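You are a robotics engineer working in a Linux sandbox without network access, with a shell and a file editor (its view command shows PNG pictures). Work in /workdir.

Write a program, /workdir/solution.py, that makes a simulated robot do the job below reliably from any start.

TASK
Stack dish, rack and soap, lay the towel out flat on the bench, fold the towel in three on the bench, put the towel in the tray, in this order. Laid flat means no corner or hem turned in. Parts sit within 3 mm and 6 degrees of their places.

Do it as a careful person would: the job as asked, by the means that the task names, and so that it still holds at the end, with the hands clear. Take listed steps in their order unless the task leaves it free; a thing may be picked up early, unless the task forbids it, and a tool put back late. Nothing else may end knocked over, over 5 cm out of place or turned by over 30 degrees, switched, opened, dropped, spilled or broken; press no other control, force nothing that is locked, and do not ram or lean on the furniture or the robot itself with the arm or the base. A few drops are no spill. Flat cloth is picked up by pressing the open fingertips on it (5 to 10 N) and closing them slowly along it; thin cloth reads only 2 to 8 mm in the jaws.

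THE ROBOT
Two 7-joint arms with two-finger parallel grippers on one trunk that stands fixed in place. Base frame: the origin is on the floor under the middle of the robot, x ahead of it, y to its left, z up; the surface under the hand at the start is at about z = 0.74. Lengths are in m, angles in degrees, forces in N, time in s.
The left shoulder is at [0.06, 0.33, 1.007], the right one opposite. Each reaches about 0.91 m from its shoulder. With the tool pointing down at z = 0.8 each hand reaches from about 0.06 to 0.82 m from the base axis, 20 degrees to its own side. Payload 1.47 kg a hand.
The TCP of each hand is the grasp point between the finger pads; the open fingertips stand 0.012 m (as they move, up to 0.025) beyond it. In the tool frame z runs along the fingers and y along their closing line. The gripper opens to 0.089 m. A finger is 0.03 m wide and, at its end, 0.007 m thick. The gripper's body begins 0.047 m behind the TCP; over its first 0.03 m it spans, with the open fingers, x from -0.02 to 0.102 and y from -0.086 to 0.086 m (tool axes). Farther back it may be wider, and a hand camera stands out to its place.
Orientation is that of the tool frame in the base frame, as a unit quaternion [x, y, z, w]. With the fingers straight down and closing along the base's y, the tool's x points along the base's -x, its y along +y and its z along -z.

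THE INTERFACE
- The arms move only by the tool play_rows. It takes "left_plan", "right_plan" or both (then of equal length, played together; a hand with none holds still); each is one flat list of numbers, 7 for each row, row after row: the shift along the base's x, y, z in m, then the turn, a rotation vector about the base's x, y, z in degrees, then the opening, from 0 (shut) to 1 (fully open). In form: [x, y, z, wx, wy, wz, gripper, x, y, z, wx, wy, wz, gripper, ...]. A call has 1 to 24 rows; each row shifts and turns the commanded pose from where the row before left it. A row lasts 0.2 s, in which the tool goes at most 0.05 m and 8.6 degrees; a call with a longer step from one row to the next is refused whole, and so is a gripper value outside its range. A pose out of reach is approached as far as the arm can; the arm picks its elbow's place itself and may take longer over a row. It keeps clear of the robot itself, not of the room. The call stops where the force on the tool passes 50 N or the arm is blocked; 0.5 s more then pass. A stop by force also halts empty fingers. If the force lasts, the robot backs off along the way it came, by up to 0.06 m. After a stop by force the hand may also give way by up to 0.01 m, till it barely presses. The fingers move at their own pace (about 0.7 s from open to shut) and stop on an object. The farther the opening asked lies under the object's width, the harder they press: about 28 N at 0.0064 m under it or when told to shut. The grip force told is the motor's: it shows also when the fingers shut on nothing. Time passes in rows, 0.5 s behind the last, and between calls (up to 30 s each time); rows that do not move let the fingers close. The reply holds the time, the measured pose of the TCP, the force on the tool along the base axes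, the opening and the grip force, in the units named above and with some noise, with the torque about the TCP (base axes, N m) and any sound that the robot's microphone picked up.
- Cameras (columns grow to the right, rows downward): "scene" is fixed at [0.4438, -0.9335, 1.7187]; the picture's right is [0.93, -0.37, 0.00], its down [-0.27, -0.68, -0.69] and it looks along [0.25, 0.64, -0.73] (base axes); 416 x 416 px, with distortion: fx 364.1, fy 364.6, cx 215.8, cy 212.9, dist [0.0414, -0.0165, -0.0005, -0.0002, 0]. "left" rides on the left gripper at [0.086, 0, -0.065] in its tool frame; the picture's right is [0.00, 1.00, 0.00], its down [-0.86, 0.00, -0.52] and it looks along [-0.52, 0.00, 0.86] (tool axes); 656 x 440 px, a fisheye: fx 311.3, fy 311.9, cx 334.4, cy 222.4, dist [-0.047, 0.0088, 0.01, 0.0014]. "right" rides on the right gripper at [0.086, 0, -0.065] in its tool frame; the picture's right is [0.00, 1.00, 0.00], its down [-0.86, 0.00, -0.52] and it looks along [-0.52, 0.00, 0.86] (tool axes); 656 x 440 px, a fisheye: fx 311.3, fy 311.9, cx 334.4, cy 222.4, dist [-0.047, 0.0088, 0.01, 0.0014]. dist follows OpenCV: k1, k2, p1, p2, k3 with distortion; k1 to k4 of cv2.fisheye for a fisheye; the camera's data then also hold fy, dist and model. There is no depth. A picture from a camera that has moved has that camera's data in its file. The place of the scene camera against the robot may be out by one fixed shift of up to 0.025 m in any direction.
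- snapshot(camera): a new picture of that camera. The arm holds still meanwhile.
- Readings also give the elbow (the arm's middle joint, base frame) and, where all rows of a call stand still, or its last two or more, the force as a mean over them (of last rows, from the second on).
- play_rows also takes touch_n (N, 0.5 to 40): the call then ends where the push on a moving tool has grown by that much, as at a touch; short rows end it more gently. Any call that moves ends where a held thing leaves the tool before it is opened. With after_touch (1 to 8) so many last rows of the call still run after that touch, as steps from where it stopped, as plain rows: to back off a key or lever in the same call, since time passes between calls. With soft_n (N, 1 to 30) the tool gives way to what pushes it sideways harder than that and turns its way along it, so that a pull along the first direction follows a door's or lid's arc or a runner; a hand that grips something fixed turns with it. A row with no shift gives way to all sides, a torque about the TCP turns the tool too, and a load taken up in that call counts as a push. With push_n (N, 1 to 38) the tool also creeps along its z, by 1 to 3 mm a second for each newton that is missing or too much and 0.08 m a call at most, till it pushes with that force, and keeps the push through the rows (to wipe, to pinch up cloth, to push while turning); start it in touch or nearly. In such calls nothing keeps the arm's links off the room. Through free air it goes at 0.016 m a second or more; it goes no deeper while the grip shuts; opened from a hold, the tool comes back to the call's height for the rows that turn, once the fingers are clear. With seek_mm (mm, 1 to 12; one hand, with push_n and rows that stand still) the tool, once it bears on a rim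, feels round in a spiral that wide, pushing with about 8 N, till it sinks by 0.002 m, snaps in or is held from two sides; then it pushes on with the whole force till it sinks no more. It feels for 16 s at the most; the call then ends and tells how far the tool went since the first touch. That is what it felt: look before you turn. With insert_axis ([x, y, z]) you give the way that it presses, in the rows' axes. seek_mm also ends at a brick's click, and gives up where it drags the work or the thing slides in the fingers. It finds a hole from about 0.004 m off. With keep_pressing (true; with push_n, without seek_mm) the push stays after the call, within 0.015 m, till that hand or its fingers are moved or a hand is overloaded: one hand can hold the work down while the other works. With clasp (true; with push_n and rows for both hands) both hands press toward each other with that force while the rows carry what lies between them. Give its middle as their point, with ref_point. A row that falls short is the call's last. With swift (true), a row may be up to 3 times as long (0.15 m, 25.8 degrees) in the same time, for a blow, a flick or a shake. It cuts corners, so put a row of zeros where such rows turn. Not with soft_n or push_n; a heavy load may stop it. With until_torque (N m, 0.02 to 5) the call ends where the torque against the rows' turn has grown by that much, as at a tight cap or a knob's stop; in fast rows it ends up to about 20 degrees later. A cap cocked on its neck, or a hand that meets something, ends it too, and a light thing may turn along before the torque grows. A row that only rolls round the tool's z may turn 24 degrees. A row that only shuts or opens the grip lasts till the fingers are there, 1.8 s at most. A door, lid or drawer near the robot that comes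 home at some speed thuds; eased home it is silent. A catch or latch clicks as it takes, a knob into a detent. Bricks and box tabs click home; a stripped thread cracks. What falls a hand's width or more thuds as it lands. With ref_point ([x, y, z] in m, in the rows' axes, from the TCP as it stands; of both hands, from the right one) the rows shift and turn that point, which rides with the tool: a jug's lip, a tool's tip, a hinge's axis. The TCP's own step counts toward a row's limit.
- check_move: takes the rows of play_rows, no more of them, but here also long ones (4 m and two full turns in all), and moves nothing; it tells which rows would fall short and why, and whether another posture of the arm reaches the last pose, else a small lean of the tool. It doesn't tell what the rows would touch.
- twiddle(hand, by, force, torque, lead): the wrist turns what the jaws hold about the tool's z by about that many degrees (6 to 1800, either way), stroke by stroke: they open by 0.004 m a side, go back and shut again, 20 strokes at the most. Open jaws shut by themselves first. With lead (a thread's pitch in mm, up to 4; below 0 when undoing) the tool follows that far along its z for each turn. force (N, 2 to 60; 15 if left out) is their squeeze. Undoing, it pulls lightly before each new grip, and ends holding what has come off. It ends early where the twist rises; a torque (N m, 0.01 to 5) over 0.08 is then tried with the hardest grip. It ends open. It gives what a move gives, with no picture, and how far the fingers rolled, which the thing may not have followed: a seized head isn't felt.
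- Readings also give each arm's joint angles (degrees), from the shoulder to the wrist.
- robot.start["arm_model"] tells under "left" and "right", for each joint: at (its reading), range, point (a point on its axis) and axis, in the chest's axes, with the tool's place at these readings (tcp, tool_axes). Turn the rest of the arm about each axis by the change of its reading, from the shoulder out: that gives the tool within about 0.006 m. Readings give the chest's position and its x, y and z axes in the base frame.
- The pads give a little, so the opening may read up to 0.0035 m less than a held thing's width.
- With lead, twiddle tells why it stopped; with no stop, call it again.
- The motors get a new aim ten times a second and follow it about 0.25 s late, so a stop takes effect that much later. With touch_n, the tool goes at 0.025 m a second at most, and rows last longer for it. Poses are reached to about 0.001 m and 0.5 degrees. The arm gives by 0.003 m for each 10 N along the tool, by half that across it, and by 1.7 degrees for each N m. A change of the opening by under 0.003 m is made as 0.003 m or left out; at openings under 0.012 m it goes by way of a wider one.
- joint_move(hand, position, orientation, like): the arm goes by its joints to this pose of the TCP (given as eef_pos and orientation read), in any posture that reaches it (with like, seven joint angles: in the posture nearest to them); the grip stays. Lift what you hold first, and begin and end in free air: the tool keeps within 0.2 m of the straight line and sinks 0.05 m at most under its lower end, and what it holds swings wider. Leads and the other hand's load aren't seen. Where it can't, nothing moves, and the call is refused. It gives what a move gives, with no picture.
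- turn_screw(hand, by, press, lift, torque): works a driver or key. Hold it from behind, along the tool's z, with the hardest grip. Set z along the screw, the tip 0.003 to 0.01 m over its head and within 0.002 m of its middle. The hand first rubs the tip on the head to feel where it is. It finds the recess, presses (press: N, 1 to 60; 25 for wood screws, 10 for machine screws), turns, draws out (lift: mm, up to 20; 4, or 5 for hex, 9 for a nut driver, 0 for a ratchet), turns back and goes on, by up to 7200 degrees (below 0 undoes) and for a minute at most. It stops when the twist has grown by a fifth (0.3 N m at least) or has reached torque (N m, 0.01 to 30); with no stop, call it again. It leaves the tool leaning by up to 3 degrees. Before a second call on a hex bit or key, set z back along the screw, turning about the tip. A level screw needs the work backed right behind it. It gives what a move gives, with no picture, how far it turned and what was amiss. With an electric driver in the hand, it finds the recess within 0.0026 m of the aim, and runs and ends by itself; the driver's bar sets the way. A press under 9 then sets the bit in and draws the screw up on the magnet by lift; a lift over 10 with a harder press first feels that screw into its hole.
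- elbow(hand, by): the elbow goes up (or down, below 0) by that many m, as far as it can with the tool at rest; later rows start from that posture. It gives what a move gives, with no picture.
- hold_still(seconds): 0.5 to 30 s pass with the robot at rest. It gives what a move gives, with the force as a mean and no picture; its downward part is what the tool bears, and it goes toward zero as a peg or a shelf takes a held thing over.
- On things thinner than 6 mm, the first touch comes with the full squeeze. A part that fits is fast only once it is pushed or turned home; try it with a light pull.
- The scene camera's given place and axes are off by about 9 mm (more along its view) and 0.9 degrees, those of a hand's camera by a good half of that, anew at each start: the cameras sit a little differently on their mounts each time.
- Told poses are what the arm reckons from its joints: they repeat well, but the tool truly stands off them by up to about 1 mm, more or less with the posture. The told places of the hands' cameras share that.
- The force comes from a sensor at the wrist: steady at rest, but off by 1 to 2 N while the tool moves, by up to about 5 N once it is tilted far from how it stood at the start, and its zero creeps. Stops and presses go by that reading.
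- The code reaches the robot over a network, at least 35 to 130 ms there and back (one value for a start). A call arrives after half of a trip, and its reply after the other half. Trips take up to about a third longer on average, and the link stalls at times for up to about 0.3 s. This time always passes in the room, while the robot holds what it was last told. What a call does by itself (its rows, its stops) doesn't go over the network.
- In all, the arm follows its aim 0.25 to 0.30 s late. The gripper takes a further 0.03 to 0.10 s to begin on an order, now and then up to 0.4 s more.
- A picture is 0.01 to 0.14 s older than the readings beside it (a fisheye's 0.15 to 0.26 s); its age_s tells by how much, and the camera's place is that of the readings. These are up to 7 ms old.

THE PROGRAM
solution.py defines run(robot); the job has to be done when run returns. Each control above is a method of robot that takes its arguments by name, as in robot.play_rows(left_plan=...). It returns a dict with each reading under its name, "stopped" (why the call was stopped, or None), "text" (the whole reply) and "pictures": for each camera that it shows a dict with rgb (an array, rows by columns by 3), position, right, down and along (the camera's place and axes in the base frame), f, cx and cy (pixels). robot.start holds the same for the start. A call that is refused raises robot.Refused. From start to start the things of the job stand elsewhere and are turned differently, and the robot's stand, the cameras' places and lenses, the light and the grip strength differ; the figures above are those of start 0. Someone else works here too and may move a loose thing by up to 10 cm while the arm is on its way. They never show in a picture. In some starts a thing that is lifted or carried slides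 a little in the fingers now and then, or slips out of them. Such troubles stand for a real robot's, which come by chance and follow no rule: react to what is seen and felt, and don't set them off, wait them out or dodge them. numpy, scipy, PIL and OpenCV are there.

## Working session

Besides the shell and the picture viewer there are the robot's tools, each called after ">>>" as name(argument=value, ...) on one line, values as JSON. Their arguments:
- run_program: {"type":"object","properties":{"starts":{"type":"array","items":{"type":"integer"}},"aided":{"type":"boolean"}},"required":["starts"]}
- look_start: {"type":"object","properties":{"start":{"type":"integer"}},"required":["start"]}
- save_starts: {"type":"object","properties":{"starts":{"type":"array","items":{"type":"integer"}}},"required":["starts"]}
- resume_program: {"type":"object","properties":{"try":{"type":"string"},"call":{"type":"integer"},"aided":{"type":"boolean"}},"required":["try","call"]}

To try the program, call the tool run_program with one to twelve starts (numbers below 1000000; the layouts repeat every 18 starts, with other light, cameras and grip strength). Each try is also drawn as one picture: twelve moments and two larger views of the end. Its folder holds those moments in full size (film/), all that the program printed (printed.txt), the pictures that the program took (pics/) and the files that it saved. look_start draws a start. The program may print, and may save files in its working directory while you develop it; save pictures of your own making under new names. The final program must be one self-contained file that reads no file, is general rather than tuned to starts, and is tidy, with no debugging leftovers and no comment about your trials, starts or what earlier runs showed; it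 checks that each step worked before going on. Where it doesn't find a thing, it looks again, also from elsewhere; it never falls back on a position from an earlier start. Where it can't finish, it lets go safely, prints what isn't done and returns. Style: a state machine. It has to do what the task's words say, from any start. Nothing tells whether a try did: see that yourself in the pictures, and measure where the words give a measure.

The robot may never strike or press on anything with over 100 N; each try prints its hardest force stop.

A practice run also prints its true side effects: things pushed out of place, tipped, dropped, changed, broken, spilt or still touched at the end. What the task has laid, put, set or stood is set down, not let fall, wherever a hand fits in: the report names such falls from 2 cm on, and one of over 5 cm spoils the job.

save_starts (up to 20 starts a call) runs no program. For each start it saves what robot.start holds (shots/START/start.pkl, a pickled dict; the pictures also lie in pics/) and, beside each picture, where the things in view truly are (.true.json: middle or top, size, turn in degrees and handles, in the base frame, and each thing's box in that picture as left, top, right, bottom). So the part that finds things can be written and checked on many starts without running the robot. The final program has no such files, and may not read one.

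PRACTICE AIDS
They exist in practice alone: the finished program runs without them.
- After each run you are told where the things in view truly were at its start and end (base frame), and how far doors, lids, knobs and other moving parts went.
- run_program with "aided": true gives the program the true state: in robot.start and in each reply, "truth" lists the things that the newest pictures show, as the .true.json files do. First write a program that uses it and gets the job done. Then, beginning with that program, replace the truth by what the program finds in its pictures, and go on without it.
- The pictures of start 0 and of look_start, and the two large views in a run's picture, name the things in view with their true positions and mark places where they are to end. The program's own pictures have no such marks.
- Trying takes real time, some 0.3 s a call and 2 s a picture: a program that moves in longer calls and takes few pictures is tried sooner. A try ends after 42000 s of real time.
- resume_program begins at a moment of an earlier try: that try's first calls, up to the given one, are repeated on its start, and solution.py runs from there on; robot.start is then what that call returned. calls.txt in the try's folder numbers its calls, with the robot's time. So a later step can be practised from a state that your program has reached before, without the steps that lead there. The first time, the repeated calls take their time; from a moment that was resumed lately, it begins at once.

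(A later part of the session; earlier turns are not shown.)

```bash
cd /workdir && cat src/j_job.py; cat src/c_parts.py | head -120
```

```text
# ---------------------------------------------------------------- the job

STEPS = ("stack dish, rack and soap", "lay the towel out flat", "fold the towel in three", "put the towel in the tray")
MOST_TROUBLES = 30
MOST_SECONDS = 3000.0


class Job:
    """The state machine. Each state is a method that does or checks one step and gives the next state."""

    def __init__(self, robot):
        self.rig = Rig(robot)
        self.eyes = Eyes(self.rig)
        self.stacker = self.hands = self.opener = self.folder = self.carrier = None
        self.tray = self.clutter = self.sheet = self.choice = self.whereabouts = self.interrupted = None
        self.recovery = self.look_round
        self.undone = set(STEPS)
        self.searches = self.folds = self.hangs = self.smoothings = self.layings = 0
        self.free_end = NEAR

    def run(self):
        state, troubles = self.look_round, 0
        while state:
            try:
                state = state()
            except (Trouble, self.rig.robot.Refused) as trouble:
                print(f"{state.__name__}: {trouble}")
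                state, troubles = self.recovery, troubles + 1
            if state and (troubles > MOST_TROUBLES or self.rig.now["clock"] > MOST_SECONDS):
                break
        self.withdraw()
        print("Not done: " + "; ".join(step for step in STEPS if step in self.undone) if self.undone else "Done.")

    def withdraw(self):
        """Sets down whatever is still held, and takes both hands clear."""
        for step in (self.stacker and self.stacker.put_back, self.hands and self.hands.put_down,
                     lambda: self.eyes.park("left"), lambda: self.eyes.park("right")):
            try:
                if step:
                    step()
            except (Trouble, self.rig.robot.Refused) as trouble:
                print(f"withdraw: {trouble}")

    # ---- the stack

    def look_round(self):
        rig, eyes = self.rig, self.eyes
        views = [eyes.look(h) for h in HANDS]
        bench = rig.bench = rig.bench or find_bench(views)
        for aside in (-0.3, 0.3, -0.1, 0.1, None):
            board = find_board(views, bench)
            self.tray = next(filter(None, (find_tray(view, bench) for view in views[::-1])), None)
            if board and self.tray:
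                break
            if aside is None:
                raise Trouble("the work board or the tray is not in sight")
            hand = "left" if aside > 0 else "right"
            eyes.park(OTHER[hand])
            views.append(eyes.look_over(hand, bench.place([-0.2, aside]), 0.4, 0, 20))
        self.clutter = find_clutter(views, bench, [Patch(board.middle, board.angle, board.size + 0.15), self.tray])
        self.stacker = Stacker(rig, eyes, "left", board)
        eyes.park("right")
        self.searches += 1
        self.stacker.survey(twist=7 * (self.searches - 1) % 25)
        self.recovery, self.interrupted = self.find_parts, self.set_dish
        return self.set_dish if len(self.stacker.parts) == len(SIZES) else self.find_parts

    def find_parts(self):
        self.stacker.put_back()
        self.searches += 1
        if self.searches % 6 == 0:
            self.stacker.survey(twist=7 * (self.searches - 1) % 25)
        self.stacker.relocate()
        return self.interrupted

    def set_dish(self):
        self.stacker.set_dish()
        if not self.stacker.inspect("dish"):
            raise Trouble("the dish does not stand level")
        return self.set_rack

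    def set_rack(self):
        self.interrupted = self.set_rack
        if self.stacker.parts["dish"].tilt > 4 and not self.stacker.near_seat("rack", 0.07):
            return self.set_dish
        self.stacker.see_seated("rack")
        return self.set_soap

    def set_soap(self):
        self.interrupted = self.set_soap
        if not self.stacker.near_seat("rack", 0.03):
            return self.set_rack
        self.stacker.see_seated("soap")
        self.undone.discard(STEPS[0])
        return self.plan_room if self.undone else None

    # ---- the towel

    def plan_room(self):
        top = Worktop(self.rig, self.stacker.board, self.tray, [self.stacker.parts["dish"].patch] + self.clutter)
        self.hands = Hands(self.rig, self.eyes, top)
        self.opener, self.folder, self.carrier = Opener(self.hands), Folder(self.hands), Carrier(self.hands)
        self.recovery, self.whereabouts = self.put_down, self.hands.site
        return self.look_at_towel

    def put_down(self):
        self.hands.put_down()
        return self.look_at_towel

    def look_at_towel(self):
        self.sheet = self.hands.overlook(self.whereabouts.middle, self.whereabouts.angle, CLOTH_Z + self.folds * LAYER / 2)
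        self.whereabouts = self.hands.site
        return (self.check_flat, self.check_first_fold, self.check_packet)[self.folds]

    def check_flat(self):
        self.folds = 0
        self.undone.update(STEPS[1:])
        frame = self.sheet.frame(self.hands.site.angle)
        if self.sheet.looks_folded(frame, 0):
            self.undone.discard(STEPS[1])
            self.smoothings, pull = 0, self.folder.pull_needed(frame)
            if pull is not None and self.folder.hem_grasps(hem_of(frame, NEAR), NEAR):
                self.choice = (frame, NEAR, TOWEL_SIZE[0] / 3, 1, pull)
                return self.fold
        return self.choose_hem

    def choose_hem(self):
        """A hem to lay the towel anew by: best the one that hung free when it was last laid."""
        sheet, angle = self.sheet, self.hands.site.angle
        if sheet.area > HALF_OPEN and self.smoothings < 6:
            ends = [self.free_end] + ([FAR] if self.smoothings == 0 and sheet.area > NEARLY_OPEN else []) + [NEAR]
            for end, hem in [(end, sheet.hem(angle, end)) for end in ends] + [(NEAR, sheet.edge(angle, NEAR))]:
                if hem and hem.size[1] < TOWEL_SIZE.mean() and self.folder.hem_grasps(hem, end):
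                    self.choice = (hem, end, NEAR if end == self.free_end == NEAR and hem.size[1] > 0.27 else FAR)
                    return self.smooth
        return self.pick_up

    def pick_up(self):
        self.hangs = self.smoothings = 0
        self.opener.take_heap(self.sheet)
        return self.take_lowest_tip

    def take_lowest_tip(self):
        self.opener.hang()
        self.opener.trail()
        self.hangs += 1
        if self.opener.drop > 0.43:
            return self.take_corners
        if self.hangs > 3:
            raise Trouble("no corner comes to hang lowest")
        self.opener.hand_over()
        return self.take_lowest_tip

    def take_corners(self):
        self.opener.trail_peaks()
        self.opener.take_peak()
        if self.folder.spread() > TOWEL_SIZE[1]:
            raise Trouble("the hands do not hold a short hem")
        self.folder.lay_out()
        self.free_end = NEAR
        return self.look_at_towel

    def smooth(self):
        hem, end, lead = self.choice
        self.smoothings += 1
        self.folder.take_hem(self.sheet, hem, end)
        self.folder.lay_anew(lead)
        self.free_end = -lead
        return self.look_at_towel

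    def fold(self):
        self.folds += 1
        self.free_end = FAR
        self.folder.fold(self.sheet, *self.choice)
        return self.look_at_towel

    def check_first_fold(self):
        self.folds = 1
        frame = self.sheet.frame(self.hands.site.angle)
        if self.sheet.looks_folded(frame, 1) and self.folder.hem_grasps(hem_of(frame, FAR), FAR):
            self.choice = (frame, FAR, frame.size[0] / 2 - 0.003, 2)
            return self.fold
        return self.check_flat

    def check_packet(self):
        sheet, top = self.sheet, self.hands.top
        top.tray = find_tray(sheet.views[0], self.rig.bench) or top.tray
        if not sheet.looks_folded(sheet.frame(sheet.box.angle + 90), 2):
            return self.check_first_fold
        self.undone.discard(STEPS[2])
        overhang, self.choice = top.tray.gap(sheet.outline).max(), self.carrier.plan(sheet.box)
        if overhang < (0.0 if self.choice and self.layings < 3 else 0.01):
            self.undone.discard(STEPS[3])
            return self.check_stack
        return self.carry if self.choice else self.check_flat

    def carry(self):
        self.whereabouts = self.sheet.box
        self.carrier.take(self.sheet, self.choice)
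        self.carrier.lay()
        self.layings += 1
        self.whereabouts = self.hands.top.tray
        return self.look_at_towel

    def check_stack(self):
        self.eyes.park("right")
        self.undone.add(STEPS[0])
        self.recovery = self.find_parts
        if not self.stacker.inspect("soap", leeway=1.4):
            raise Trouble("the stack has been disturbed")
        self.undone.discard(STEPS[0])
        return None


def run(robot):
    Job(robot).run()


# ---------------------------------------------------------------- dish, rack, soap, board

SIZES = {"dish": (0.120, 0.084, 0.020), "rack": (0.104, 0.068, 0.018), "soap": (0.076, 0.046, 0.024)}
BOARD_SIZE, BOARD_Z = (0.28, 0.15), BENCH_Z + 0.013
DISH_WALL, DISH_FLOOR = 0.0068, 0.0055
SLAT_WIDTH, SLAT_PITCH, SLAT_HEIGHT, RAIL_FROM = 0.010, 0.016, 0.006, 0.042
SLATS = np.array([-1.5, -0.5, 0.5, 1.5]) * SLAT_PITCH
SOAP_ROUNDING = 0.0074
MOUNT_SPREAD = np.repeat([0.004, 0.008], 3)
CHANNELS = {"dish": (0.0, 0.3, 0.7), "rack": (1.0, 0.0, -1.0), "soap": (-1.2, 1.8, -0.3)}


def edge_marks(look):
    """Points on a part's upper edges, each with the level direction in which the picture gets darker.

    A held rack is seen from one end, where the lower edge of its rail shows better than its slats' ends.
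    """
    x, y, z = np.array(SIZES[look.split()[-1]]) / 2
    marks = []

    def rectangle(x, y, z, outward, spare, count):
        for side in (1, -1):
            marks.extend((s, side * y, z, 0, side * outward, 0) for s in np.linspace(spare - x, x - spare, count))
            marks.extend((side * x, s, z, side * outward, 0, 0) for s in np.linspace(spare - y, y - spare, count))

    if look == "dish":
        rectangle(x, y, z, 1, 0.005, 12)
        rectangle(x - DISH_WALL, y - DISH_WALL, z, -1, 0.005, 10)
    elif look == "soap":
        rectangle(x, y, z, 1, 0.008, 12)
    else:
        for slat, side in itertools.product(SLATS, (1, -1)):
            marks.extend((s, slat + side * SLAT_WIDTH / 2, z, 0, side, 0) for s in np.linspace(-0.038, 0.038, 7))
        for gap, side in itertools.product((-SLAT_PITCH, 0.0, SLAT_PITCH), (1, -1) if look == "rack" else (1, 1)):
            marks.extend((side * RAIL_FROM, gap + s, z - SLAT_HEIGHT, -side, 0, 0) for s in (-0.001, 0.001))
        if look == "rack":
            for slat, side in itertools.product(SLATS, (1, -1)):
                marks.extend((side * x, slat + s, z, side, 0, 0) for s in (-0.002, 0.0, 0.002))
        else:
            marks.extend((x - 0.0004, s, -z, 1, 0, 0) for s in np.linspace(-0.03, 0.03, 14))
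    return np.array(marks, float).reshape(-1, 2, 3).transpose(1, 0, 2)


class Part:
    """The pose of the dish, the rack or the soap: its middle, and its axes (long, short, up) as columns."""

    MARKS = {look: edge_marks(look) for look in (*SIZES, "held rack")}

    def __init__(self, kind, p, axes, held=False):
        self.kind, self.p, self.axes, self.held = kind, np.array(p, float), np.array(axes, float), held
        self.look = "held rack" if held and kind == "rack" else kind
        self.size = np.array(SIZES[kind])
        self.yaw = bearing(self.axes[:, 0])
        self.tilt = np.degrees(np.arccos(min(1.0, self.axes[2, 2])))
        self.patch = Patch(self.p, self.yaw, self.size[:2])
        self.support = 0.0

    def place(self, local):
        return self.p + np.asarray(local) @ self.axes.T

    def nudged(self, change):
        return Part(self.kind, self.p + change[:3], Rotation.from_rotvec(change[3:]).as_matrix() @ self.axes, self.held)

    def raised(self, dz):
        return self.nudged(np.r_[0.0, 0.0, dz, 0.0, 0.0, 0.0])

    def reversed(self):
        return self.nudged(np.r_[0.0, 0.0, 0.0, np.pi * self.axes[:, 2]])

    def facing(self, yaw):
        """The same pose, told with the long axis near this yaw."""
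        return self if abs(wrap(self.yaw - yaw)) <= 90 else self.reversed()

    def edges(self, eye):
        """The edge points as seen from the eye, with their darker sides and the edges' directions."""
        local, outward = self.MARKS[self.look]
        if self.look == "held rack" and (eye - self.p) @ self.axes[:, 0] < 0:
            return self.reversed().edges(eye)
        points, outward = self.place(local), outward @ self.axes.T
        along = np.cross(self.axes[:, 2], outward)
        if self.kind == "soap":
            points = points - SOAP_ROUNDING * (outward + self.axes[:, 2])
            side_shows = ((eye - points) * outward).sum(-1, keepdims=True) > SOAP_ROUNDING
            points = points - side_shows * (self.size[2] - 2 * SOAP_ROUNDING) * self.axes[:, 2]
            outward = unit(np.cross(points - eye, along))
            points = points + SOAP_ROUNDING * outward
        return points, outward, along

    def covers(self, eye, points):
        """Whether this part lies in the way from the eye to the points."""
        start, ends = (eye - self.p) @ self.axes, (points - self.p) @ self.axes
        hidden = np.zeros(len(points), bool)
        for height in self.size[2] * np.array([0.5, 0.0]):
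            share = (start[2] - height) / (start[2] - ends[:, 2])
            crossing = start[:2] + share[:, None] * (ends[:, :2] - start[:2])
            hidden |= (share < 0.995) & (np.abs(crossing) < self.size[:2] / 2 + 0.001).all(-1)
        return hidden


def match_edges(view, part, others, reach):
    """For the part's edge points in sight: where the picture has the edge, and the direction across it."""
    eye = view.camera()[0]
    points, outward, along = part.edges(eye)
    pixels = view.project(points)
    tangent = unit(view.project(points + 0.001 * along) - pixels)
    normal = tangent[:, ::-1] * [1, -1]
    normal *= np.sign(((view.project(points + 0.001 * outward) - pixels) * normal).sum(-1))[:, None]
    offsets = np.arange(-reach - 1.5, reach + 1.6, 0.5)
    lines = pixels[:, None] + offsets[:, None] * normal[:, None]
    channel = view.rgb @ CHANNELS[part.kind]
    profile = np.mean([view.sample(channel, lines + s * tangent[:, None]) for s in (-1.0, 0.0, 1.0)], axis=0)
    slope = -ndimage.gaussian_filter1d(profile, 1.5, axis=1, order=1, mode="nearest") * 2
    peaks = (slope[:, 1:-1] >= slope[:, :-2]) & (slope[:, 1:-1] > slope[:, 2:])
    best = 1 + np.argmax(peaks * slope[:, 1:-1] * np.exp(-0.5 * (offsets[1:-1] / reach) ** 2), axis=1)
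    before, top, after = (slope[np.arange(len(best)), best + k] for k in (-1, 0, 1))
    shift = offsets[best] + 0.25 * (before - after) / np.minimum(before - 2 * top + after, -1e-6)
    in_sight = view.sample(view.seen, lines).min(1) > 0.99
    for other in others:
```

```bash
cd /workdir && ls runs/029_start21 runs/029_start21/pics | head -60; head -40 runs/029_start21/debug.txt; cat dev/g0.py
```

```text
runs/029_start21:
calls.txt
debug.txt
film
film.png
log.pkl
pics
printed.txt
solution.py

runs/029_start21/pics:
000_left.json
000_left.png
000_right.json
000_right.png
000_scene.json
000_scene.png
001_left.json
001_left.png
002_right.json
002_right.png
006_left.json
006_left.png
009_left.json
009_left.png
011_left.json
011_left.png
014_left.json
014_left.png
017_left.json
017_left.png
019_left.json
019_left.png
035_left.json
035_left.png
038_left.json
038_left.png
040_left.json
040_left.png
044_left.json
044_left.png
046_left.json
046_left.png
048_left.json
048_left.png
050_left.json
050_left.png
053_left.json
053_left.png
055_left.json
055_left.png
058_left.json
058_left.png
061_left.json
061_left.png
065_left.json
065_left.png
067_left.json
067_left.png
070_left.json
STATE look_round
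# 1 LOOK left [0] dish [0.394, 0.759, 0.763] y-102.0 t0 rack [0.3, 0.663, 0.762] y-66.0 t0 soap [0.214, 0.61, 0.765] y109.0 t0 towel open 0.20 top 0.806 c [[0.591, 0.294, 0.743], [0.626, 0.394, 0.743], [0.591, 0.499, 0.743], [0.537, 0.304, 0.786]] tray [0.718, 0.084, 0.754] y-71.0 t0
# 2 LOOK right [1] dish [0.394, 0.759, 0.763] y-102.0 t0 rack [0.3, 0.663, 0.762] y-66.0 t0 soap [0.214, 0.61, 0.765] y109.0 t0 towel open 0.20 top 0.806 c [[0.591, 0.294, 0.743], [0.626, 0.394, 0.743], [0.591, 0.499, 0.743], [0.537, 0.304, 0.786]] tray [0.718, 0.084, 0.754] y-71.0 t0
TRAY patch[0.7149 0.0833] a18.6 [0.365 0.215]
# 3 play_19 t5.8 r [0.3494, -0.1532, 1.0497] F [0.0, -0.1, 0.1] op 0.0888 0.1 q 30 -27 0 129 0 78 0 
> survey
# 4 play_10 t8.4 l [0.3325, 0.6056, 0.9451] F [-0.5, -0.3, -0.2] op 0.0888 0.1 q -66 -6 25 125 -7 71 140 
# 5 LOOK left [2] dish [0.394, 0.759, 0.763] y-102.0 t0 rack [0.3, 0.663, 0.762] y-66.0 t0 soap [0.214, 0.61, 0.765] y109.0 t0 towel open 0.20 top 0.806 c [[0.591, 0.294, 0.743], [0.626, 0.394, 0.743], [0.591, 0.499, 0.743], [0.537, 0.304, 0.786]]
# 6 play_9 t10.9 l [0.349, 0.6276, 1.0278] F [-0.8, -0.1, -0.6] op 0.0888 0.0 q -61 -10 25 118 -17 75 106 
# 7 LOOK left [3] dish [0.394, 0.759, 0.763] y-102.0 t0 rack [0.3, 0.663, 0.762] y-66.0 t0 soap [0.214, 0.61, 0.765] y109.0 t0 towel open 0.20 top 0.806 c [[0.591, 0.294, 0.743], [0.626, 0.394, 0.743], [0.591, 0.499, 0.743], [0.537, 0.304, 0.786]]
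# 8 play_14 t14.5 l [0.354, 0.7008, 0.9317] F [-0.1, -0.2, -0.2] op 0.0888 0.0 q -61 -10 11 143 -23 22 44 
# 9 LOOK left [4] dish [0.394, 0.759, 0.763] y-102.0 t0 rack [0.3, 0.663, 0.762] y-66.0 t0 soap [0.214, 0.61, 0.765] y109.0 t0 towel open 0.20 top 0.806 c [[0.591, 0.294, 0.743], [0.626, 0.394, 0.743], [0.591, 0.499, 0.743], [0.537, 0.304, 0.786]]
# 10 play_15 t18.2 l [0.2397, 0.6826, 0.9474] F [-0.1, 0.0, -0.3] op 0.0888 0.1 q -45 -15 -18 136 0 56 -65 
# 11 LOOK left [5] dish [0.394, 0.759, 0.763] y-102.0 t0 rack [0.3, 0.663, 0.762] y-66.0 t0 soap [0.214, 0.61, 0.765] y109.0 t0 towel open 0.20 top 0.806 c [[0.591, 0.294, 0.743], [0.626, 0.394, 0.743], [0.591, 0.499, 0.743], [0.537, 0.304, 0.786]]
STATE set_dish
> dish_site
< dish_site dish[0.3988 0.7197 0.763 ] y112.0 t0.0 s0.00
> take dish dish[0.3988 0.7197 0.763 ] y112.0 t0.0 s0.00
# 12 play_13 t28.6 l [0.3559, 0.7674, 0.8473] F [-0.1, -0.2, -0.2] op 0.0888 0.0 q -43 19 -14 112 6 48 17 
# 13 LOOK left [6] dish [0.394, 0.759, 0.763] y-102.0 t0 rack [0.3, 0.663, 0.762] y-66.0 t0 soap [0.214, 0.61, 0.765] y109.0 t0 towel open 0.20 top 0.806 c [[0.591, 0.294, 0.743], [0.626, 0.394, 0.743], [0.591, 0.499, 0.743], [0.537, 0.304, 0.786]]
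> recheck view dish
< recheck dish[0.3938 0.7581 0.7634] y77.6 t0.3 s1.00
# 14 play_4 t30.2 l [0.3564, 0.7663, 0.8151] F [-0.3, -0.1, 0.0] op 0.0268 0.0 q -43 22 -13 114 7 43 16 
# 15 LOOK left [7] dish [0.394, 0.759, 0.763] y-102.0 t0 rack [0.3, 0.663, 0.762] y-66.0 t0 soap [0.214, 0.61, 0.765] y109.0 t0 towel open 0.20 top 0.806 c [[0.591, 0.294, 0.743], [0.626, 0.394, 0.743], [0.591, 0.499, 0.743], [0.537, 0.304, 0.786]]
> recheck view dish
< recheck dish[0.394  0.7584 0.7639] y77.5 t0.2 s0.95
# 16 play_8 t32.5 l [0.3565, 0.7661, 0.787] F [-0.3, -0.3, 0.1] T [0.04, -0.04, 0.01] op 0.0268 0.0 q -43 26 -12 115 8 39 15 touch_n=6 
# 17 play_3 t34.1 l [0.3565, 0.7662, 0.787] F [-0.4, -0.2, 0.7] op 0.0072 27.7 q -43 26 -12 115 8 39 15 
< take 112.0000
# 18 play_14 t37.5 l [0.3625, 0.7048, 0.7967] F [-0.4, 0.1, -1.2] op 0.0068 28.2 q -32 18 -18 125 8 37 54 
# 19 play_2 t38.5 l [0.3632, 0.7059, 0.7963] F [-0.2, -0.4, -1.4] op 0.0068 27.7 q -32 18 -18 125 9 37 54 
# 20 play_2 t39.5 l [0.363, 0.7058, 0.7968] F [-0.3, -0.4, -1.5] op 0.0068 27.7 q -32 18 -18 125 9 37 54 
# 21 play_2 t40.5 l [0.3632, 0.7043, 0.7964] F [-0.5, 0.0, -2.0] op 0.0068 27.8 q -32 18 -18 125 9 36 54 
# 22 play_2 t41.5 l [0.3627, 0.7059, 0.7968] F [-0.5, -0.1, -1.7] op 0.0068 27.8 q -32 18 -18 125 9 37 54 
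> lower dish[0.3988 0.7197 0.76  ] y112.0 t0.0 s0.00
# 23 play_7 t43.7 l [0.3634, 0.7054, 0.7873] F [-0.2, -0.1, 0.1] T [0.12, -0.03, 0.01] op 0.0068 27.8 q -33 19 -17 125 10 36 53 touch_n=3 stopped in row 7 (left hand): the force on the tool changed by as much as was asked; the commanded pose now lies on the row's line, as far along as the tool got
< lower 0.0037
> let_go
# 24 play_4 t45.5 l [0.3634, 0.7053, 0.787] F [-0.2, 0.0, -0.3] op 0.0204 0.1 q -33 20 -17 125 10 36 53 
# 25 play_8 t47.7 l [0.3632, 0.7048, 0.8474] F [-0.4, -0.4, -0.3] op 0.0204 0.0 q -31 12 -20 123 6 45 56 
WATCH[:]=['dish','rack','soap','towel','tray']
trace(Stacker,'survey','search','relocate','recheck','dish_site','take','sight','lower','let_go','put_back','stack','inspect','off_the_rim')
trace(Sheet,'strays_from','edge','hem')
trace(Hands,'overlook','take_tip','pinch','let_go','put_down')
trace(Opener,'take_heap','hang','trail','hand_over','trail_peaks','take_peak')
trace(Folder,'spread','lay_out','take_hem','lay_anew','pull_needed','fold')
trace(Carrier,'take','lay')
def _state(n):
    f=getattr(Job,n)
    def g(s):
        say('STATE',n)
        try: r=f(s)
        except (Trouble,s.rig.robot.Refused) as e: say('FAIL',n,e); raise
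        if n=='plan_room': say('SITES',show([s.hands.site,s.opener.across,*s.opener.trails.values()]),s.eyes.mount)
        return r
    g.__name__=n; setattr(Job,n,g)
for _n in [k for k in vars(Job) if k[0]!='_' and k!='run']: _state(_n)
_hl=hanging_length
def hanging_length(*a):
    r=_hl(*a); say('DROP',r); return r
_ft=find_tray
def find_tray(*a):
    r=_ft(*a); say('TRAY',show(r)); return r
_lf=Sheet.looks_folded; BEFORE={}
def _looks(s,f,folds):
    r=_lf(s,f,folds); t=next((t for t in SPY[0].truth or [] if t['name']=='towel'),None); more=''
    if t and folds and folds-1 in BEFORE:
        c=np.array(t['own_corners']); u=f.size[0]/2+f.local(c)[:,0]*np.sign(f.axes[0]@BEFORE[0][0].axes[0])*(1 if folds==1 else -1)
        more=' short '+','.join('%d'%(1000*(BEFORE[folds-1][0].size[0]-f.size[0]-u[k])) for k in (BEFORE[0][1][:2] if folds==1 else BEFORE[0][1][2:]))
    if r and t: BEFORE[folds]=(f,np.argsort(f.local(np.array(t['own_corners']))[:,0]))
    say('RESULT','%d%s %s %dx%d f%.0f d%.0f b%.0f%s'%(folds,'+' if r else '-',t['lies_open'] if t else '',*(1000*f.size),1000*s.area/f.size.prod(),1000*s.missing(f.outline()).max(),1000*s.bluntness(f),more)); return r
Sheet.looks_folded=_looks; SPY=[]
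@guarded
def run(robot):
    SPY.append(Spy(robot)); J=Job(SPY[0]); MOUNT.append(J.eyes.mount); globals()['print']=lambda *a:say('PRINT',*a); J.run()
```

View /workdir/runs/029_start21/pics/044_left.png

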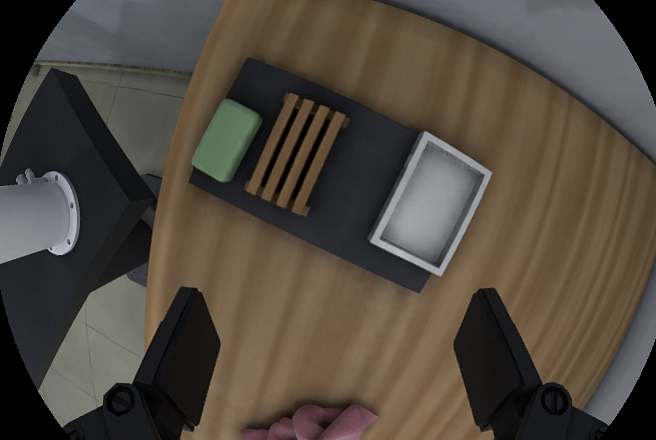

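```bash
cd /workdir && sed -n 40,80p runs/029_start21/debug.txt | cut -c1-220; cat src/a_motion.py
```

```text
# 25 play_8 t47.7 l [0.3632, 0.7048, 0.8474] F [-0.4, -0.4, -0.3] op 0.0204 0.0 q -31 12 -20 123 6 45 56 
> inspect dish
# 26 play_1 t48.5 l [0.3625, 0.7051, 0.8595] F [-0.1, -0.2, -0.5] op 0.0204 0.1 q -31 11 -20 122 5 47 56 
# 27 play_5 t50.2 l [0.4218, 0.6654, 0.8593] F [-0.1, 0.1, -0.4] op 0.0888 0.1 q -16 11 -21 125 -23 41 93 
# 28 LOOK left [8] dish [0.398, 0.72, 0.763] y-68.0 t0 rack [0.3, 0.663, 0.762] y-66.0 t0 soap [0.214, 0.61, 0.765] y109.0 t0 towel open 0.20 top 0.806 c [[0.591, 0.294, 0.743], [0.626, 0.394, 0.743], [0.591, 0.499, 0.74
< inspect True
STATE set_rack
> stack rack
> take rack rack[0.3988 0.7194 0.7677] y111.9 t0.2 s0.00
# 29 play_6 t52.2 l [0.3001, 0.663, 0.8439] F [0.0, -0.2, -0.4] op 0.0888 0.0 q -27 0 -26 139 0 40 59 
# 30 LOOK left [9] dish [0.398, 0.72, 0.763] y-68.0 t0 rack [0.3, 0.663, 0.762] y-66.0 t0 soap [0.214, 0.61, 0.765] y109.0 t0 towel open 0.20 top 0.806 c [[0.591, 0.294, 0.743], [0.626, 0.394, 0.743], [0.591, 0.499, 0.74
> recheck view rack
< recheck rack[0.3008 0.6634 0.7621] y-66.0 t0.4 s0.93
# 31 play_4 t53.7 l [0.3006, 0.6634, 0.8121] F [-0.4, 0.0, -0.1] op 0.074 0.0 q -27 4 -26 140 4 34 57 
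# 32 LOOK left [10] dish [0.398, 0.72, 0.763] y-68.0 t0 rack [0.272, 0.652, 0.762] y-66.0 t0 soap [0.214, 0.61, 0.765] y109.0 t0 towel open 0.20 top 0.806 c [[0.591, 0.294, 0.743], [0.626, 0.394, 0.743], [0.591, 0.499, 0
> recheck view rack
< recheck rack[0.2709 0.6555 0.7631] y-65.7 t1.8 s0.77
< take TROUBLE the rack has been moved
< stack TROUBLE the rack has been moved
FAIL set_rack the rack has been moved
PRINT set_rack: the rack has been moved
STATE find_parts
> put_back
> relocate
# 33 play_2 t55.4 l [0.3006, 0.6633, 0.8701] F [0.0, -0.2, -0.3] op 0.074 0.0 q -27 -3 -26 138 -2 45 61 
# 34 play_8 t57.6 l [0.3528, 0.6313, 0.9778] F [-0.7, -0.1, -0.4] op 0.0888 0.1 q -22 -6 -11 123 -24 70 113 
# 35 LOOK left [11] dish [0.398, 0.72, 0.763] y-68.0 t0 rack [0.272, 0.652, 0.762] y-66.0 t0 soap [0.214, 0.61, 0.765] y109.0 t0 towel open 0.20 top 0.806 c [[0.591, 0.294, 0.743], [0.626, 0.394, 0.743], [0.591, 0.499, 0
> recheck view dish
< recheck dish[0.3989 0.7199 0.7632] y111.8 t0.2 s1.00
> recheck view rack
< recheck rack[0.2722 0.6526 0.7622] y-65.9 t0.6 s0.93
> recheck view soap
< recheck soap[0.2137 0.6108 0.7655] y-71.8 t0.7 s1.00
STATE set_rack
> stack rack
> take rack rack[0.3989 0.7199 0.7677] y111.8 t0.2 s0.00
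< take TROUBLE the left arm finds no way
< stack TROUBLE the left arm finds no way
FAIL set_rack the left arm finds no way
PRINT set_rack: the left arm finds no way
STATE find_parts
import itertools

import cv2
import numpy as np
from scipy import ndimage, optimize
from scipy.spatial.transform import Rotation

HANDS = ("left", "right")
OTHER = {"left": "right", "right": "left"}
SIDE = {"left": 1.0, "right": -1.0}
FULL_OPENING = 0.0888
SHUT_TIP = 0.025
CAMERA_IN_TOOL = np.array([0.086, 0.0, -0.065])
BENCH_Z = 0.74
SAFE_GAP = 0.025


class Trouble(Exception):
    """A step did not work out."""


# ---------------------------------------------------------------- geometry

def unit(v):
    v = np.asarray(v, float)
    return v / np.maximum(np.linalg.norm(v, axis=-1, keepdims=True), 1e-12)


def length(v):
    return np.linalg.norm(v, axis=-1)


def heading(deg):
    return np.array([np.cos(np.radians(deg)), np.sin(np.radians(deg))])


def bearing(v):
    return float(np.degrees(np.arctan2(v[1], v[0])))


def wrap(deg, period=360.0):
    return (deg + period / 2) % period - period / 2


def across(v):
    return np.array([-v[1], v[0]])


def at(xy, z):
    xy = np.asarray(xy, float)[..., :2]
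    return np.concatenate([xy, np.broadcast_to(np.asarray(z, float)[..., None], xy.shape[:-1] + (1,))], axis=-1)


def turn_z(deg):
    return Rotation.from_euler("z", deg, degrees=True).as_matrix()


def tip_reach(opening):
    """How far the fingertips stand beyond the TCP."""
    return np.sqrt(0.055 ** 2 - (opening / 2 - 0.009) ** 2) - 0.030


class Patch:
    """A rectangle seen from above: its middle, the bearing of its first axis, and its two sizes."""

    def __init__(self, middle, angle, size):
        self.middle = np.array(middle[:2], float)
        self.angle = float(angle)
        self.size = np.array(size, float)
        self.axes = np.array([heading(angle), heading(angle + 90)])

    def local(self, p):
        return (np.asarray(p)[..., :2] - self.middle) @ self.axes.T

    def place(self, uv):
        return self.middle + np.asarray(uv, float) @ self.axes

    def corners(self):
        return self.place(np.array([[-1, -1], [1, -1], [1, 1], [-1, 1]]) * self.size / 2)

    def outline(self, count=8):
        c = self.corners()
        return np.concatenate([np.linspace(a, b, count, endpoint=False) for a, b in zip(c, np.roll(c, -1, 0))])

    def gap(self, p):
        """The distance of points from the rectangle; below 0 inside it."""
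        d = np.abs(self.local(p)) - self.size / 2
        return length(np.maximum(d, 0.0)) + np.minimum(d.max(-1), 0.0)

    def gap_to(self, other):
        return min(self.gap(other.outline()).min(), other.gap(self.outline()).min(), self.gap(other.middle))


class Pose:
    """A TCP pose: place, yaw of the tool's x (not wrapped), and the fingers' lean from straight down.

    The lean is a level vector that points where the fingers do and is as long as the angle in degrees.
    """

    def __init__(self, p, yaw=0.0, lean=(0.0, 0.0)):
        self.p = np.array(p, float)
        self.yaw = float(yaw)
        self.lean = np.array(lean, float)
        tilt = Rotation.from_rotvec([self.lean[1], -self.lean[0], 0.0], degrees=True).as_matrix()
        self.axes = tilt @ turn_z(self.yaw) @ np.diag([1.0, -1.0, -1.0])

    @staticmethod
    def from_axes(p, axes, near_yaw):
        z = axes[:, 2]
        lean = unit(z[:2]) * np.degrees(np.arctan2(np.hypot(z[0], z[1]), -z[2]))
        upright = Rotation.from_rotvec([-lean[1], lean[0], 0.0], degrees=True).as_matrix() @ axes
        return Pose(p, near_yaw + wrap(bearing(upright[:, 0]) - near_yaw), lean)

    def moved_to(self, p):
        return Pose(p, self.yaw, self.lean)

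    def raised(self, dz):
        return self.moved_to(self.p + [0.0, 0.0, dz])

    def backed(self, distance):
        return self.moved_to(self.p - distance * self.axes[:, 2])

    def tips(self):
        return self.p + SHUT_TIP * self.axes[:, 2]

    def toward(self, other, s):
        return Pose(self.p + s * (other.p - self.p), self.yaw + s * (other.yaw - self.yaw),
                    self.lean + s * (other.lean - self.lean))


def in_step(paths, step=0.04, turn=8.0, gentle=False):
    """Cuts each hand's path into the same number of short pieces; `gentle` starts and ends slowly."""
    longest = max(len(path) for path in paths.values())
    paths = {h: path + path[-1:] * (max(longest, 2) - len(path)) for h, path in paths.items()}
    legs = np.max([[max(length(b.p - a.p) / step, (abs(b.yaw - a.yaw) + length(b.lean - a.lean)) / turn, 1e-6)
                    for a, b in zip(path, path[1:])] for path in paths.values()], axis=0)
    marks = np.r_[0.0, np.cumsum(legs)]
    pace = np.ones(int(np.ceil(marks[-1])))
    if gentle:
        pace = np.r_[0.25, 0.5, 0.75, pace[3:], 0.75, 0.5, 0.25]
    times = np.r_[0.0, np.cumsum(pace)] * marks[-1] / pace.sum()
    leg = np.minimum(np.searchsorted(marks, times, side="right") - 1, len(legs) - 1)
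    return {h: [path[k].toward(path[k + 1], (t - marks[k]) / legs[k]) for k, t in zip(leg, times)]
            for h, path in paths.items()}


# ---------------------------------------------------------------- arms

class Arm:
    """The kinematics and the bulk of one arm. Joint angles may come in stacks."""

    EASY = np.array([0.0, 0.0, 0.0, 90.0, 0.0, 90.0, 0.0])
    SPAN, TOOL_LENGTH = 0.632, 0.247
    RADII = np.array([0.06, 0.06, 0.055, 0.05, 0.035, 0.045, 0.055, 0.055, 0.05, 0.04, 0.04, 0.03, 0.02])
    HEADROOM = np.array([0.1] * 7 + [0.05, 0.0, -0.025, -0.025, -0.02, -0.1])

    def __init__(self, model, chest, chest_axes, side):
        axes = np.array(chest_axes, float).T
        self.side = side
        self.zero = np.array(model["at"], float)
        self.limits = np.array(model["range"], float)
        self.points = np.array(model["point"]) @ axes.T + chest
        self.spins = unit(np.array(model["axis"]) @ axes.T)
        self.skews = np.cross(np.eye(3), self.spins[:, None])
        self.tcp = axes @ np.array(model["tcp"]) + chest
        self.tool = axes @ np.array(model["tool_axes"]).T
        self.shoulder = self.points[0]

    def forward(self, q):
        """The TCP, the tool's axes, and a point and the direction of each joint's axis."""
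        angle = np.radians(q - self.zero)[..., None, None]
        turns = np.eye(3) + np.sin(angle) * self.skews + (1 - np.cos(angle)) * (self.skews @ self.skews)
        rot, shift, points, spins = np.broadcast_to(np.eye(3), q.shape[:-1] + (3, 3)), 0.0, [], []
        for k in range(7):
            points.append(rot @ self.points[k] + shift)
            spins.append(rot @ self.spins[k])
            rot = rot @ turns[..., k, :, :]
            shift = points[-1] - rot @ self.points[k]
        return rot @ self.tcp + shift, rot @ self.tool, np.stack(points, -2), np.stack(spins, -2)

    def balls(self, q):
        """The middles of the balls (RADII) that cover the arm from the upper arm to the fingertips."""
        tcp, tool, points, spins = self.forward(q)
        elbow, wrist, flange = (points[..., k, :] for k in (3, 5, 6))
        out, bow = self.side * spins[..., 3, :], self.side * spins[..., 5, :]
        x, y, z = (tool[..., k] for k in range(3))
        forearm = -self.side * spins[..., 4, :]
        return np.stack([(self.shoulder + points[..., 2, :]) / 2, points[..., 2, :], elbow + 0.07 * out,
                         wrist - 0.24 * forearm, wrist - 0.11 * forearm + 0.085 * bow, wrist + 0.075 * bow,
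                         wrist, flange - 0.09 * z, flange + 0.02 * z, tcp - 0.07 * z + 0.045 * y,
                         tcp - 0.07 * z - 0.045 * y, tcp - 0.075 * z + 0.08 * x, tcp], -2)

    def linearise(self, q, pose):
        """The least joint step that leads to the pose, and the step's Jacobian and its inverse."""
        tcp, tool, points, spins = self.forward(q)
        twist = Rotation.from_matrix(pose.axes @ np.swapaxes(tool, -1, -2)).as_rotvec()
        error = np.concatenate([pose.p - tcp, 0.3 * twist], -1)
        columns = np.concatenate([np.cross(spins, tcp[..., None, :] - points), 0.3 * spins], -1)
        jacobian = np.swapaxes(columns, -1, -2)
        inverse = columns @ np.linalg.inv(jacobian @ columns + 2e-5 * np.eye(6))
        return np.degrees(inverse @ error[..., None])[..., 0], jacobian, inverse

    def track(self, q, poses):
        """The joint angles that the arm passes when it follows the poses with the least joint motion."""
        passed = []
        for pose in poses:
            for _ in range(2):
                q = q + np.clip(self.linearise(q, pose)[0], -20.0, 20.0)
            passed.append(q)
        return np.array(passed)

    def easy_posture(self, pose):
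        """Joint angles that reach the pose with the elbow up."""
        turn = -self.side * self.azimuth(pose.p)
        q = np.array([turn, 10.0, 0.0, 110.0, 0.0, 60.0, self.side * pose.yaw + turn])
        for count in range(30):
            step, jacobian, inverse = self.linearise(q, pose)
            if count < 25:
                step += 0.7 * (np.eye(7) - inverse @ jacobian) @ ((self.EASY - q) * [0, 0, 1, 0, 0.3, 0, 0])
            q += step * min(1.0, 20.0 / max(np.abs(step).max(), 1e-9))
        return q

    def swivels(self, q, pose, count=14):
        """Postures that hold the pose as the elbow swings either way; q is the middle one."""
        way = np.linalg.svd(self.linearise(q, pose)[1])[2][-1] * [[1.0], [-1.0]]
        found = [np.array([q, q])]
        for _ in range(count):
            found.append(self.track(found[-1] + 14.0 * way, [pose])[0])
            way = unit(found[-1] - found[-2])
        found = np.array(found)
        return np.concatenate([found[:0:-1, 1], found[:, 0]])

    def azimuth(self, p):
        return bearing(np.asarray(p)[:2] - self.shoulder[:2])

    def slack(self, p, z):
        """How much farther the arm could stretch with the TCP at p and the tool's z along z."""
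        to_flange = p - self.TOOL_LENGTH * z - self.shoulder
        along = (to_flange * z).sum(-1)
        return self.SPAN - np.hypot(along, length(to_flange - along[..., None] * z) - 0.076)


class Rig:
    """Moves the two arms along poses, clear of the room, and keeps the newest readings."""

    SHELF_FROM, SHELF_Z = 0.03, 1.37

    def __init__(self, robot):
        self.robot = robot
        self.now = start = robot.start
        self.bench = None
        self.arm = {h: Arm(start["arm_model"][h], np.array(start["chest position"]), start["chest axes"], SIDE[h])
                    for h in HANDS}
        self.grip = {h: 0.0 if start[h + "_finger_force"] > 3 else min(1.0, self.opening(h) / FULL_OPENING)
                     for h in HANDS}

    def opening(self, hand):
        return self.now[hand + "_opening"]

    def wrench(self, hand):
        return np.array([self.now[hand + "_contact_force"], self.now[hand + "_wrist_torque"]], float)

    def joints(self, hand):
        return np.array(self.now[hand + "_joint angles"], float)

    def pose(self, hand):
        p = np.array(self.now[hand + "_eef_pos"], float)
        axes = Rotation.from_quat(self.now[hand + "_orientation"]).as_matrix()
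        q = self.joints(hand)
        return Pose.from_axes(p, axes, self.arm[hand].azimuth(p) + SIDE[hand] * q[6])

    def easy_yaw(self, hand, p, yaw, period=180.0, bias=0.0):
        """Of the yaws that do the same job, the one that turns the wrist least."""
        rest = self.arm[hand].azimuth(p) + bias
        return rest + wrap(yaw - rest, period)

    def room_gap(self, points):
        """How far points are from the shelf over the bench, and from the walls behind it and to its left."""
        ahead, aside = np.moveaxis(self.bench.local(points), -1, 0)
        shelf = length(np.maximum(np.stack([self.SHELF_FROM - ahead, self.SHELF_Z - points[..., 2]], -1), 0))
        return np.minimum(shelf, np.minimum(self.bench.size[0] / 2 - ahead, self.bench.size[1] / 2 - aside))

    def spare(self, hand, tips, lean):
        """How much room the arm has left with its shut fingertips at these points, leaning by these vectors."""
        arm, angle = self.arm[hand], np.radians(length(lean))
        z = at(unit(lean) * np.sin(angle)[..., None], -np.cos(angle))
        p = tips - SHUT_TIP * z
        wrist = p - arm.TOOL_LENGTH * z
        cramped = length((wrist - arm.shoulder)[..., :2]) - 0.2
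        return np.minimum(np.minimum(arm.slack(p, z), cramped), self.room_gap(wrist) - 0.13)

    def reaching(self, hand, xy, height, yaw, way=None, most=65.0, room=0.0):
        """The pose with the shut fingertips this high over xy. It leans as it must: outward, or along `way`."""
        tips, out = at(xy, BENCH_Z + height), heading(self.arm[hand].azimuth(xy))
        if way is not None:
            out = np.asarray(way) * np.sign(np.dot(way, out))
        leans = np.arange(0.0, min(most, 38 + 150 * height) + 0.1, 2.5)[:, None] * out
        lean = leans[np.argmax(np.minimum(self.spare(hand, tips, leans), room))]
        return Pose(tips, yaw, lean).backed(SHUT_TIP)

    def above(self, hand, dz, pose=None):
        """A pose (by default the hand's own) raised, and drawn in as far as the arm's reach asks."""
        arm, pose = self.arm[hand], (pose or self.pose(hand)).raised(dz)
        short = min(arm.slack(pose.p, pose.axes[:, 2]), 0.0)
        return pose.moved_to(pose.p + at(short * heading(arm.azimuth(pose.p)), 0.0))

    def margin(self, hand, q, other=None):
        """The least gap that postures leave to the room, the own base, the joints' limits and the other arm."""
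        arm = self.arm[hand]
        balls = arm.balls(q)
        floor = balls[..., 2] - BENCH_Z - arm.HEADROOM
        gap = (np.minimum(self.room_gap(balls), floor) - arm.RADII).min(-1)
        column = at(arm.shoulder, 0.0) + np.minimum(balls[..., 4:, :], arm.shoulder + 0.05) * [0, 0, 1]
        gap = np.minimum(gap, (length(balls[..., 4:, :] - column) - arm.RADII[4:]).min(-1) - 0.055)
        gap = np.minimum(gap, 0.004 * np.minimum(q - arm.limits[:, 0], arm.limits[:, 1] - q).min(-1))
        if other is not None:
            theirs = self.arm[OTHER[hand]].balls(other)
            apart = length(balls[..., :, None, :] - theirs[..., None, :, :]) - arm.RADII[:, None] - arm.RADII
            gap = np.minimum(gap, apart.min((-1, -2)) + 0.015)
        return gap

    def best_posture(self, hand, path, other=None):
        """The posture to begin a path in, with the gap that the arm then keeps all the way."""
        arm = self.arm[hand]
        poses = in_step({hand: path}, 0.05, 12.0)[hand]
        if min(arm.slack(pose.p, pose.axes[:, 2]) for pose in poses) < -0.008:
            return None, -1.0
        choices = arm.swivels(arm.easy_posture(path[0]), path[0])
        gaps = self.margin(hand, arm.track(choices, poses), other).min(0)
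        best = np.argmax(np.minimum(gaps, 0.06) - 0.001 * np.abs(np.arange(len(choices)) - len(choices) // 2))
        return choices[best], gaps[best]

    def pick(self, hand, plans, other=None):
        """Of (path, anything) pairs in their order of preference, the first that leaves the arm room."""
        best = (SAFE_GAP, None)
        for plan in plans:
            gap = self.best_posture(hand, plan[0], other)[1]
            if gap >= 0.04:
                return plan
            if gap > best[0]:
                best = (gap, plan)
        if best[1] is None:
            raise Trouble(f"the {hand} arm finds no way")
        return best[1]

    def play(self, rows, **options):
        """Plays rows given per hand, in as many calls as they need; tells why they were stopped."""
        count = len(next(iter(rows.values())))
        for part in np.array_split(np.arange(count), -(-count // 24)):
            plans = {h + "_plan": [float(v) for v in np.asarray(r)[part].ravel()] for h, r in rows.items()}
            self.now = self.robot.play_rows(**plans, **options)
            for hand, r in rows.items():
                self.grip[hand] = float(r[part[-1]][6])
            if self.now["stopped"]:
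                return self.now["stopped"]
        return None

    def follow(self, paths, step=0.04, turn=8.0, grips=None, gentle=False, settle=0, **options):
        """Moves the hands in step through their poses. Without `touch_n`, a stop on the way is trouble."""
        def pieces():
            return in_step({h: [self.pose(h)] + (p if isinstance(p, list) else [p]) for h, p in paths.items()},
                           step, turn, gentle)

        for hand, poses in pieces().items():
            self.make_room(hand, poses)
        rows = {}
        for hand, poses in pieces().items():
            grip = (grips or {}).get(hand, self.grip[hand])
            poses = poses + poses[-1:] * settle
            rows[hand] = [np.r_[b.p - a.p, Rotation.from_matrix(b.axes @ a.axes.T).as_rotvec(degrees=True), grip]
                          for a, b in zip(poses, poses[1:])]
        stopped = self.play(rows, **options)
        if stopped and "touch_n" not in options:
            raise Trouble("a move was stopped: " + str(stopped))
        if not stopped and any(length(self.pose(h).p - poses[-1].p) > 0.02 for h, poses in pieces().items()):
            raise Trouble("a move fell short")
        return stopped

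    def home_in(self, hand, pose, tolerance=0.0005):
        """Closes in on a pose by short moves till the readings agree with it."""
        for _ in range(4):
            now = self.pose(hand)
            if length((now.p - pose.p) * [1, 1, 0.3]) < tolerance and np.abs(now.axes - pose.axes).max() < tolerance / 0.08:
                return
            self.follow({hand: now.toward(pose, 0.6)}, step=0.02, settle=1)

    def make_room(self, hand, poses):
        """Swings the elbow, with the tool at rest, if it would come too near the room or hang low on this path."""
        arm, q = self.arm[hand], self.joints(hand)
        enough, passed = min(SAFE_GAP, self.margin(hand, q) - 0.003), arm.track(q, poses)
        low = poses[0].p[2] < BENCH_Z + 0.1
        if self.margin(hand, passed).min() >= enough and (low or np.abs(passed[:, 2]).max() < 60):
            return
        choices = arm.swivels(q, poses[0])
        middle = len(choices) // 2
        here = self.margin(hand, choices)
        passed = arm.track(choices, poses)
        gaps, swung = self.margin(hand, passed).min(0), np.maximum(np.abs(passed[..., 2]).max(0), 40)
        for k in range(len(choices)):
            if here[min(k, middle):max(k, middle) + 1].min() < enough:
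                gaps[k] = -1.0
        best = np.argmax(np.minimum(gaps, 0.05) - (gaps < enough) - 0.0002 * swung - 0.001 * np.abs(np.arange(len(choices)) - middle))
        if gaps[best] < enough:
            raise Trouble(f"the {hand} arm has no room for a move")
        for k in np.linspace(middle, best, 1 - (-abs(best - middle) // (1 if low else 3)))[1:]:
            if not self.move_joints(hand, poses[0], choices[int(round(k))]):
                if self.margin(hand, arm.track(self.joints(hand), poses)).min() < enough:
                    raise Trouble(f"the {hand} elbow does not give way")
                return

    def move_joints(self, hand, pose, q):
        """Goes to a pose by the joints; tells whether the robot found a way."""
        try:
            self.now = self.robot.joint_move(
                hand=hand, position=[float(v) for v in pose.p], like=[float(v) for v in q],
                orientation=[float(v) for v in Rotation.from_matrix(pose.axes).as_quat()])
        except self.robot.Refused:
            return False
        if self.now["stopped"]:
            raise Trouble("a move was stopped: " + str(self.now["stopped"]))
        return True

    def go(self, hand, pose, then=(), grip=None, settle=0):
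        """Takes a hand through free air to a pose, into a posture that suits the poses to come."""
        arm, q, start, other = self.arm[hand], self.joints(hand), self.pose(hand), self.joints(OTHER[hand])
        goal, gap = self.best_posture(hand, [pose, *then])
        if gap < SAFE_GAP:
            raise Trouble(f"the {hand} arm has no room at a pose")
        straight = arm.track(q, in_step({hand: [start, pose]})[hand])
        onward = arm.track(straight[-1], in_step({hand: [pose, *then]})[hand])
        straight_gap = min(self.margin(hand, straight, other).min(), self.margin(hand, onward).min())
        if straight_gap < min(gap, 0.05) - 0.005 or np.abs(straight[-1] - goal).max() > 40:
            swing = np.linspace(q, goal, 25)
            low = arm.forward(swing)[0][:, 2].min() < min(start.p[2], pose.p[2], BENCH_Z + 0.15) - 0.015
            clear = self.margin(hand, swing, other).min() >= min(SAFE_GAP, self.margin(hand, q, other) - 0.003)
            if clear and not low and self.move_joints(hand, pose, goal):
                if grip is None and not settle:
                    return
                pose = Pose.from_axes(pose.p, pose.axes, self.pose(hand).yaw)
        self.follow({hand: pose}, grips=None if grip is None else {hand: grip}, settle=settle)

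    def set_grip(self, grips, rows=1, **options):
        return self.play({h: [np.r_[np.zeros(6), self.grip[h] + (g - self.grip[h]) * (k + 1) / rows]
                              for k in range(rows)] for h, g in grips.items()}, **options)

    def wait(self, seconds):
        self.now = self.robot.hold_still(seconds=seconds)
```

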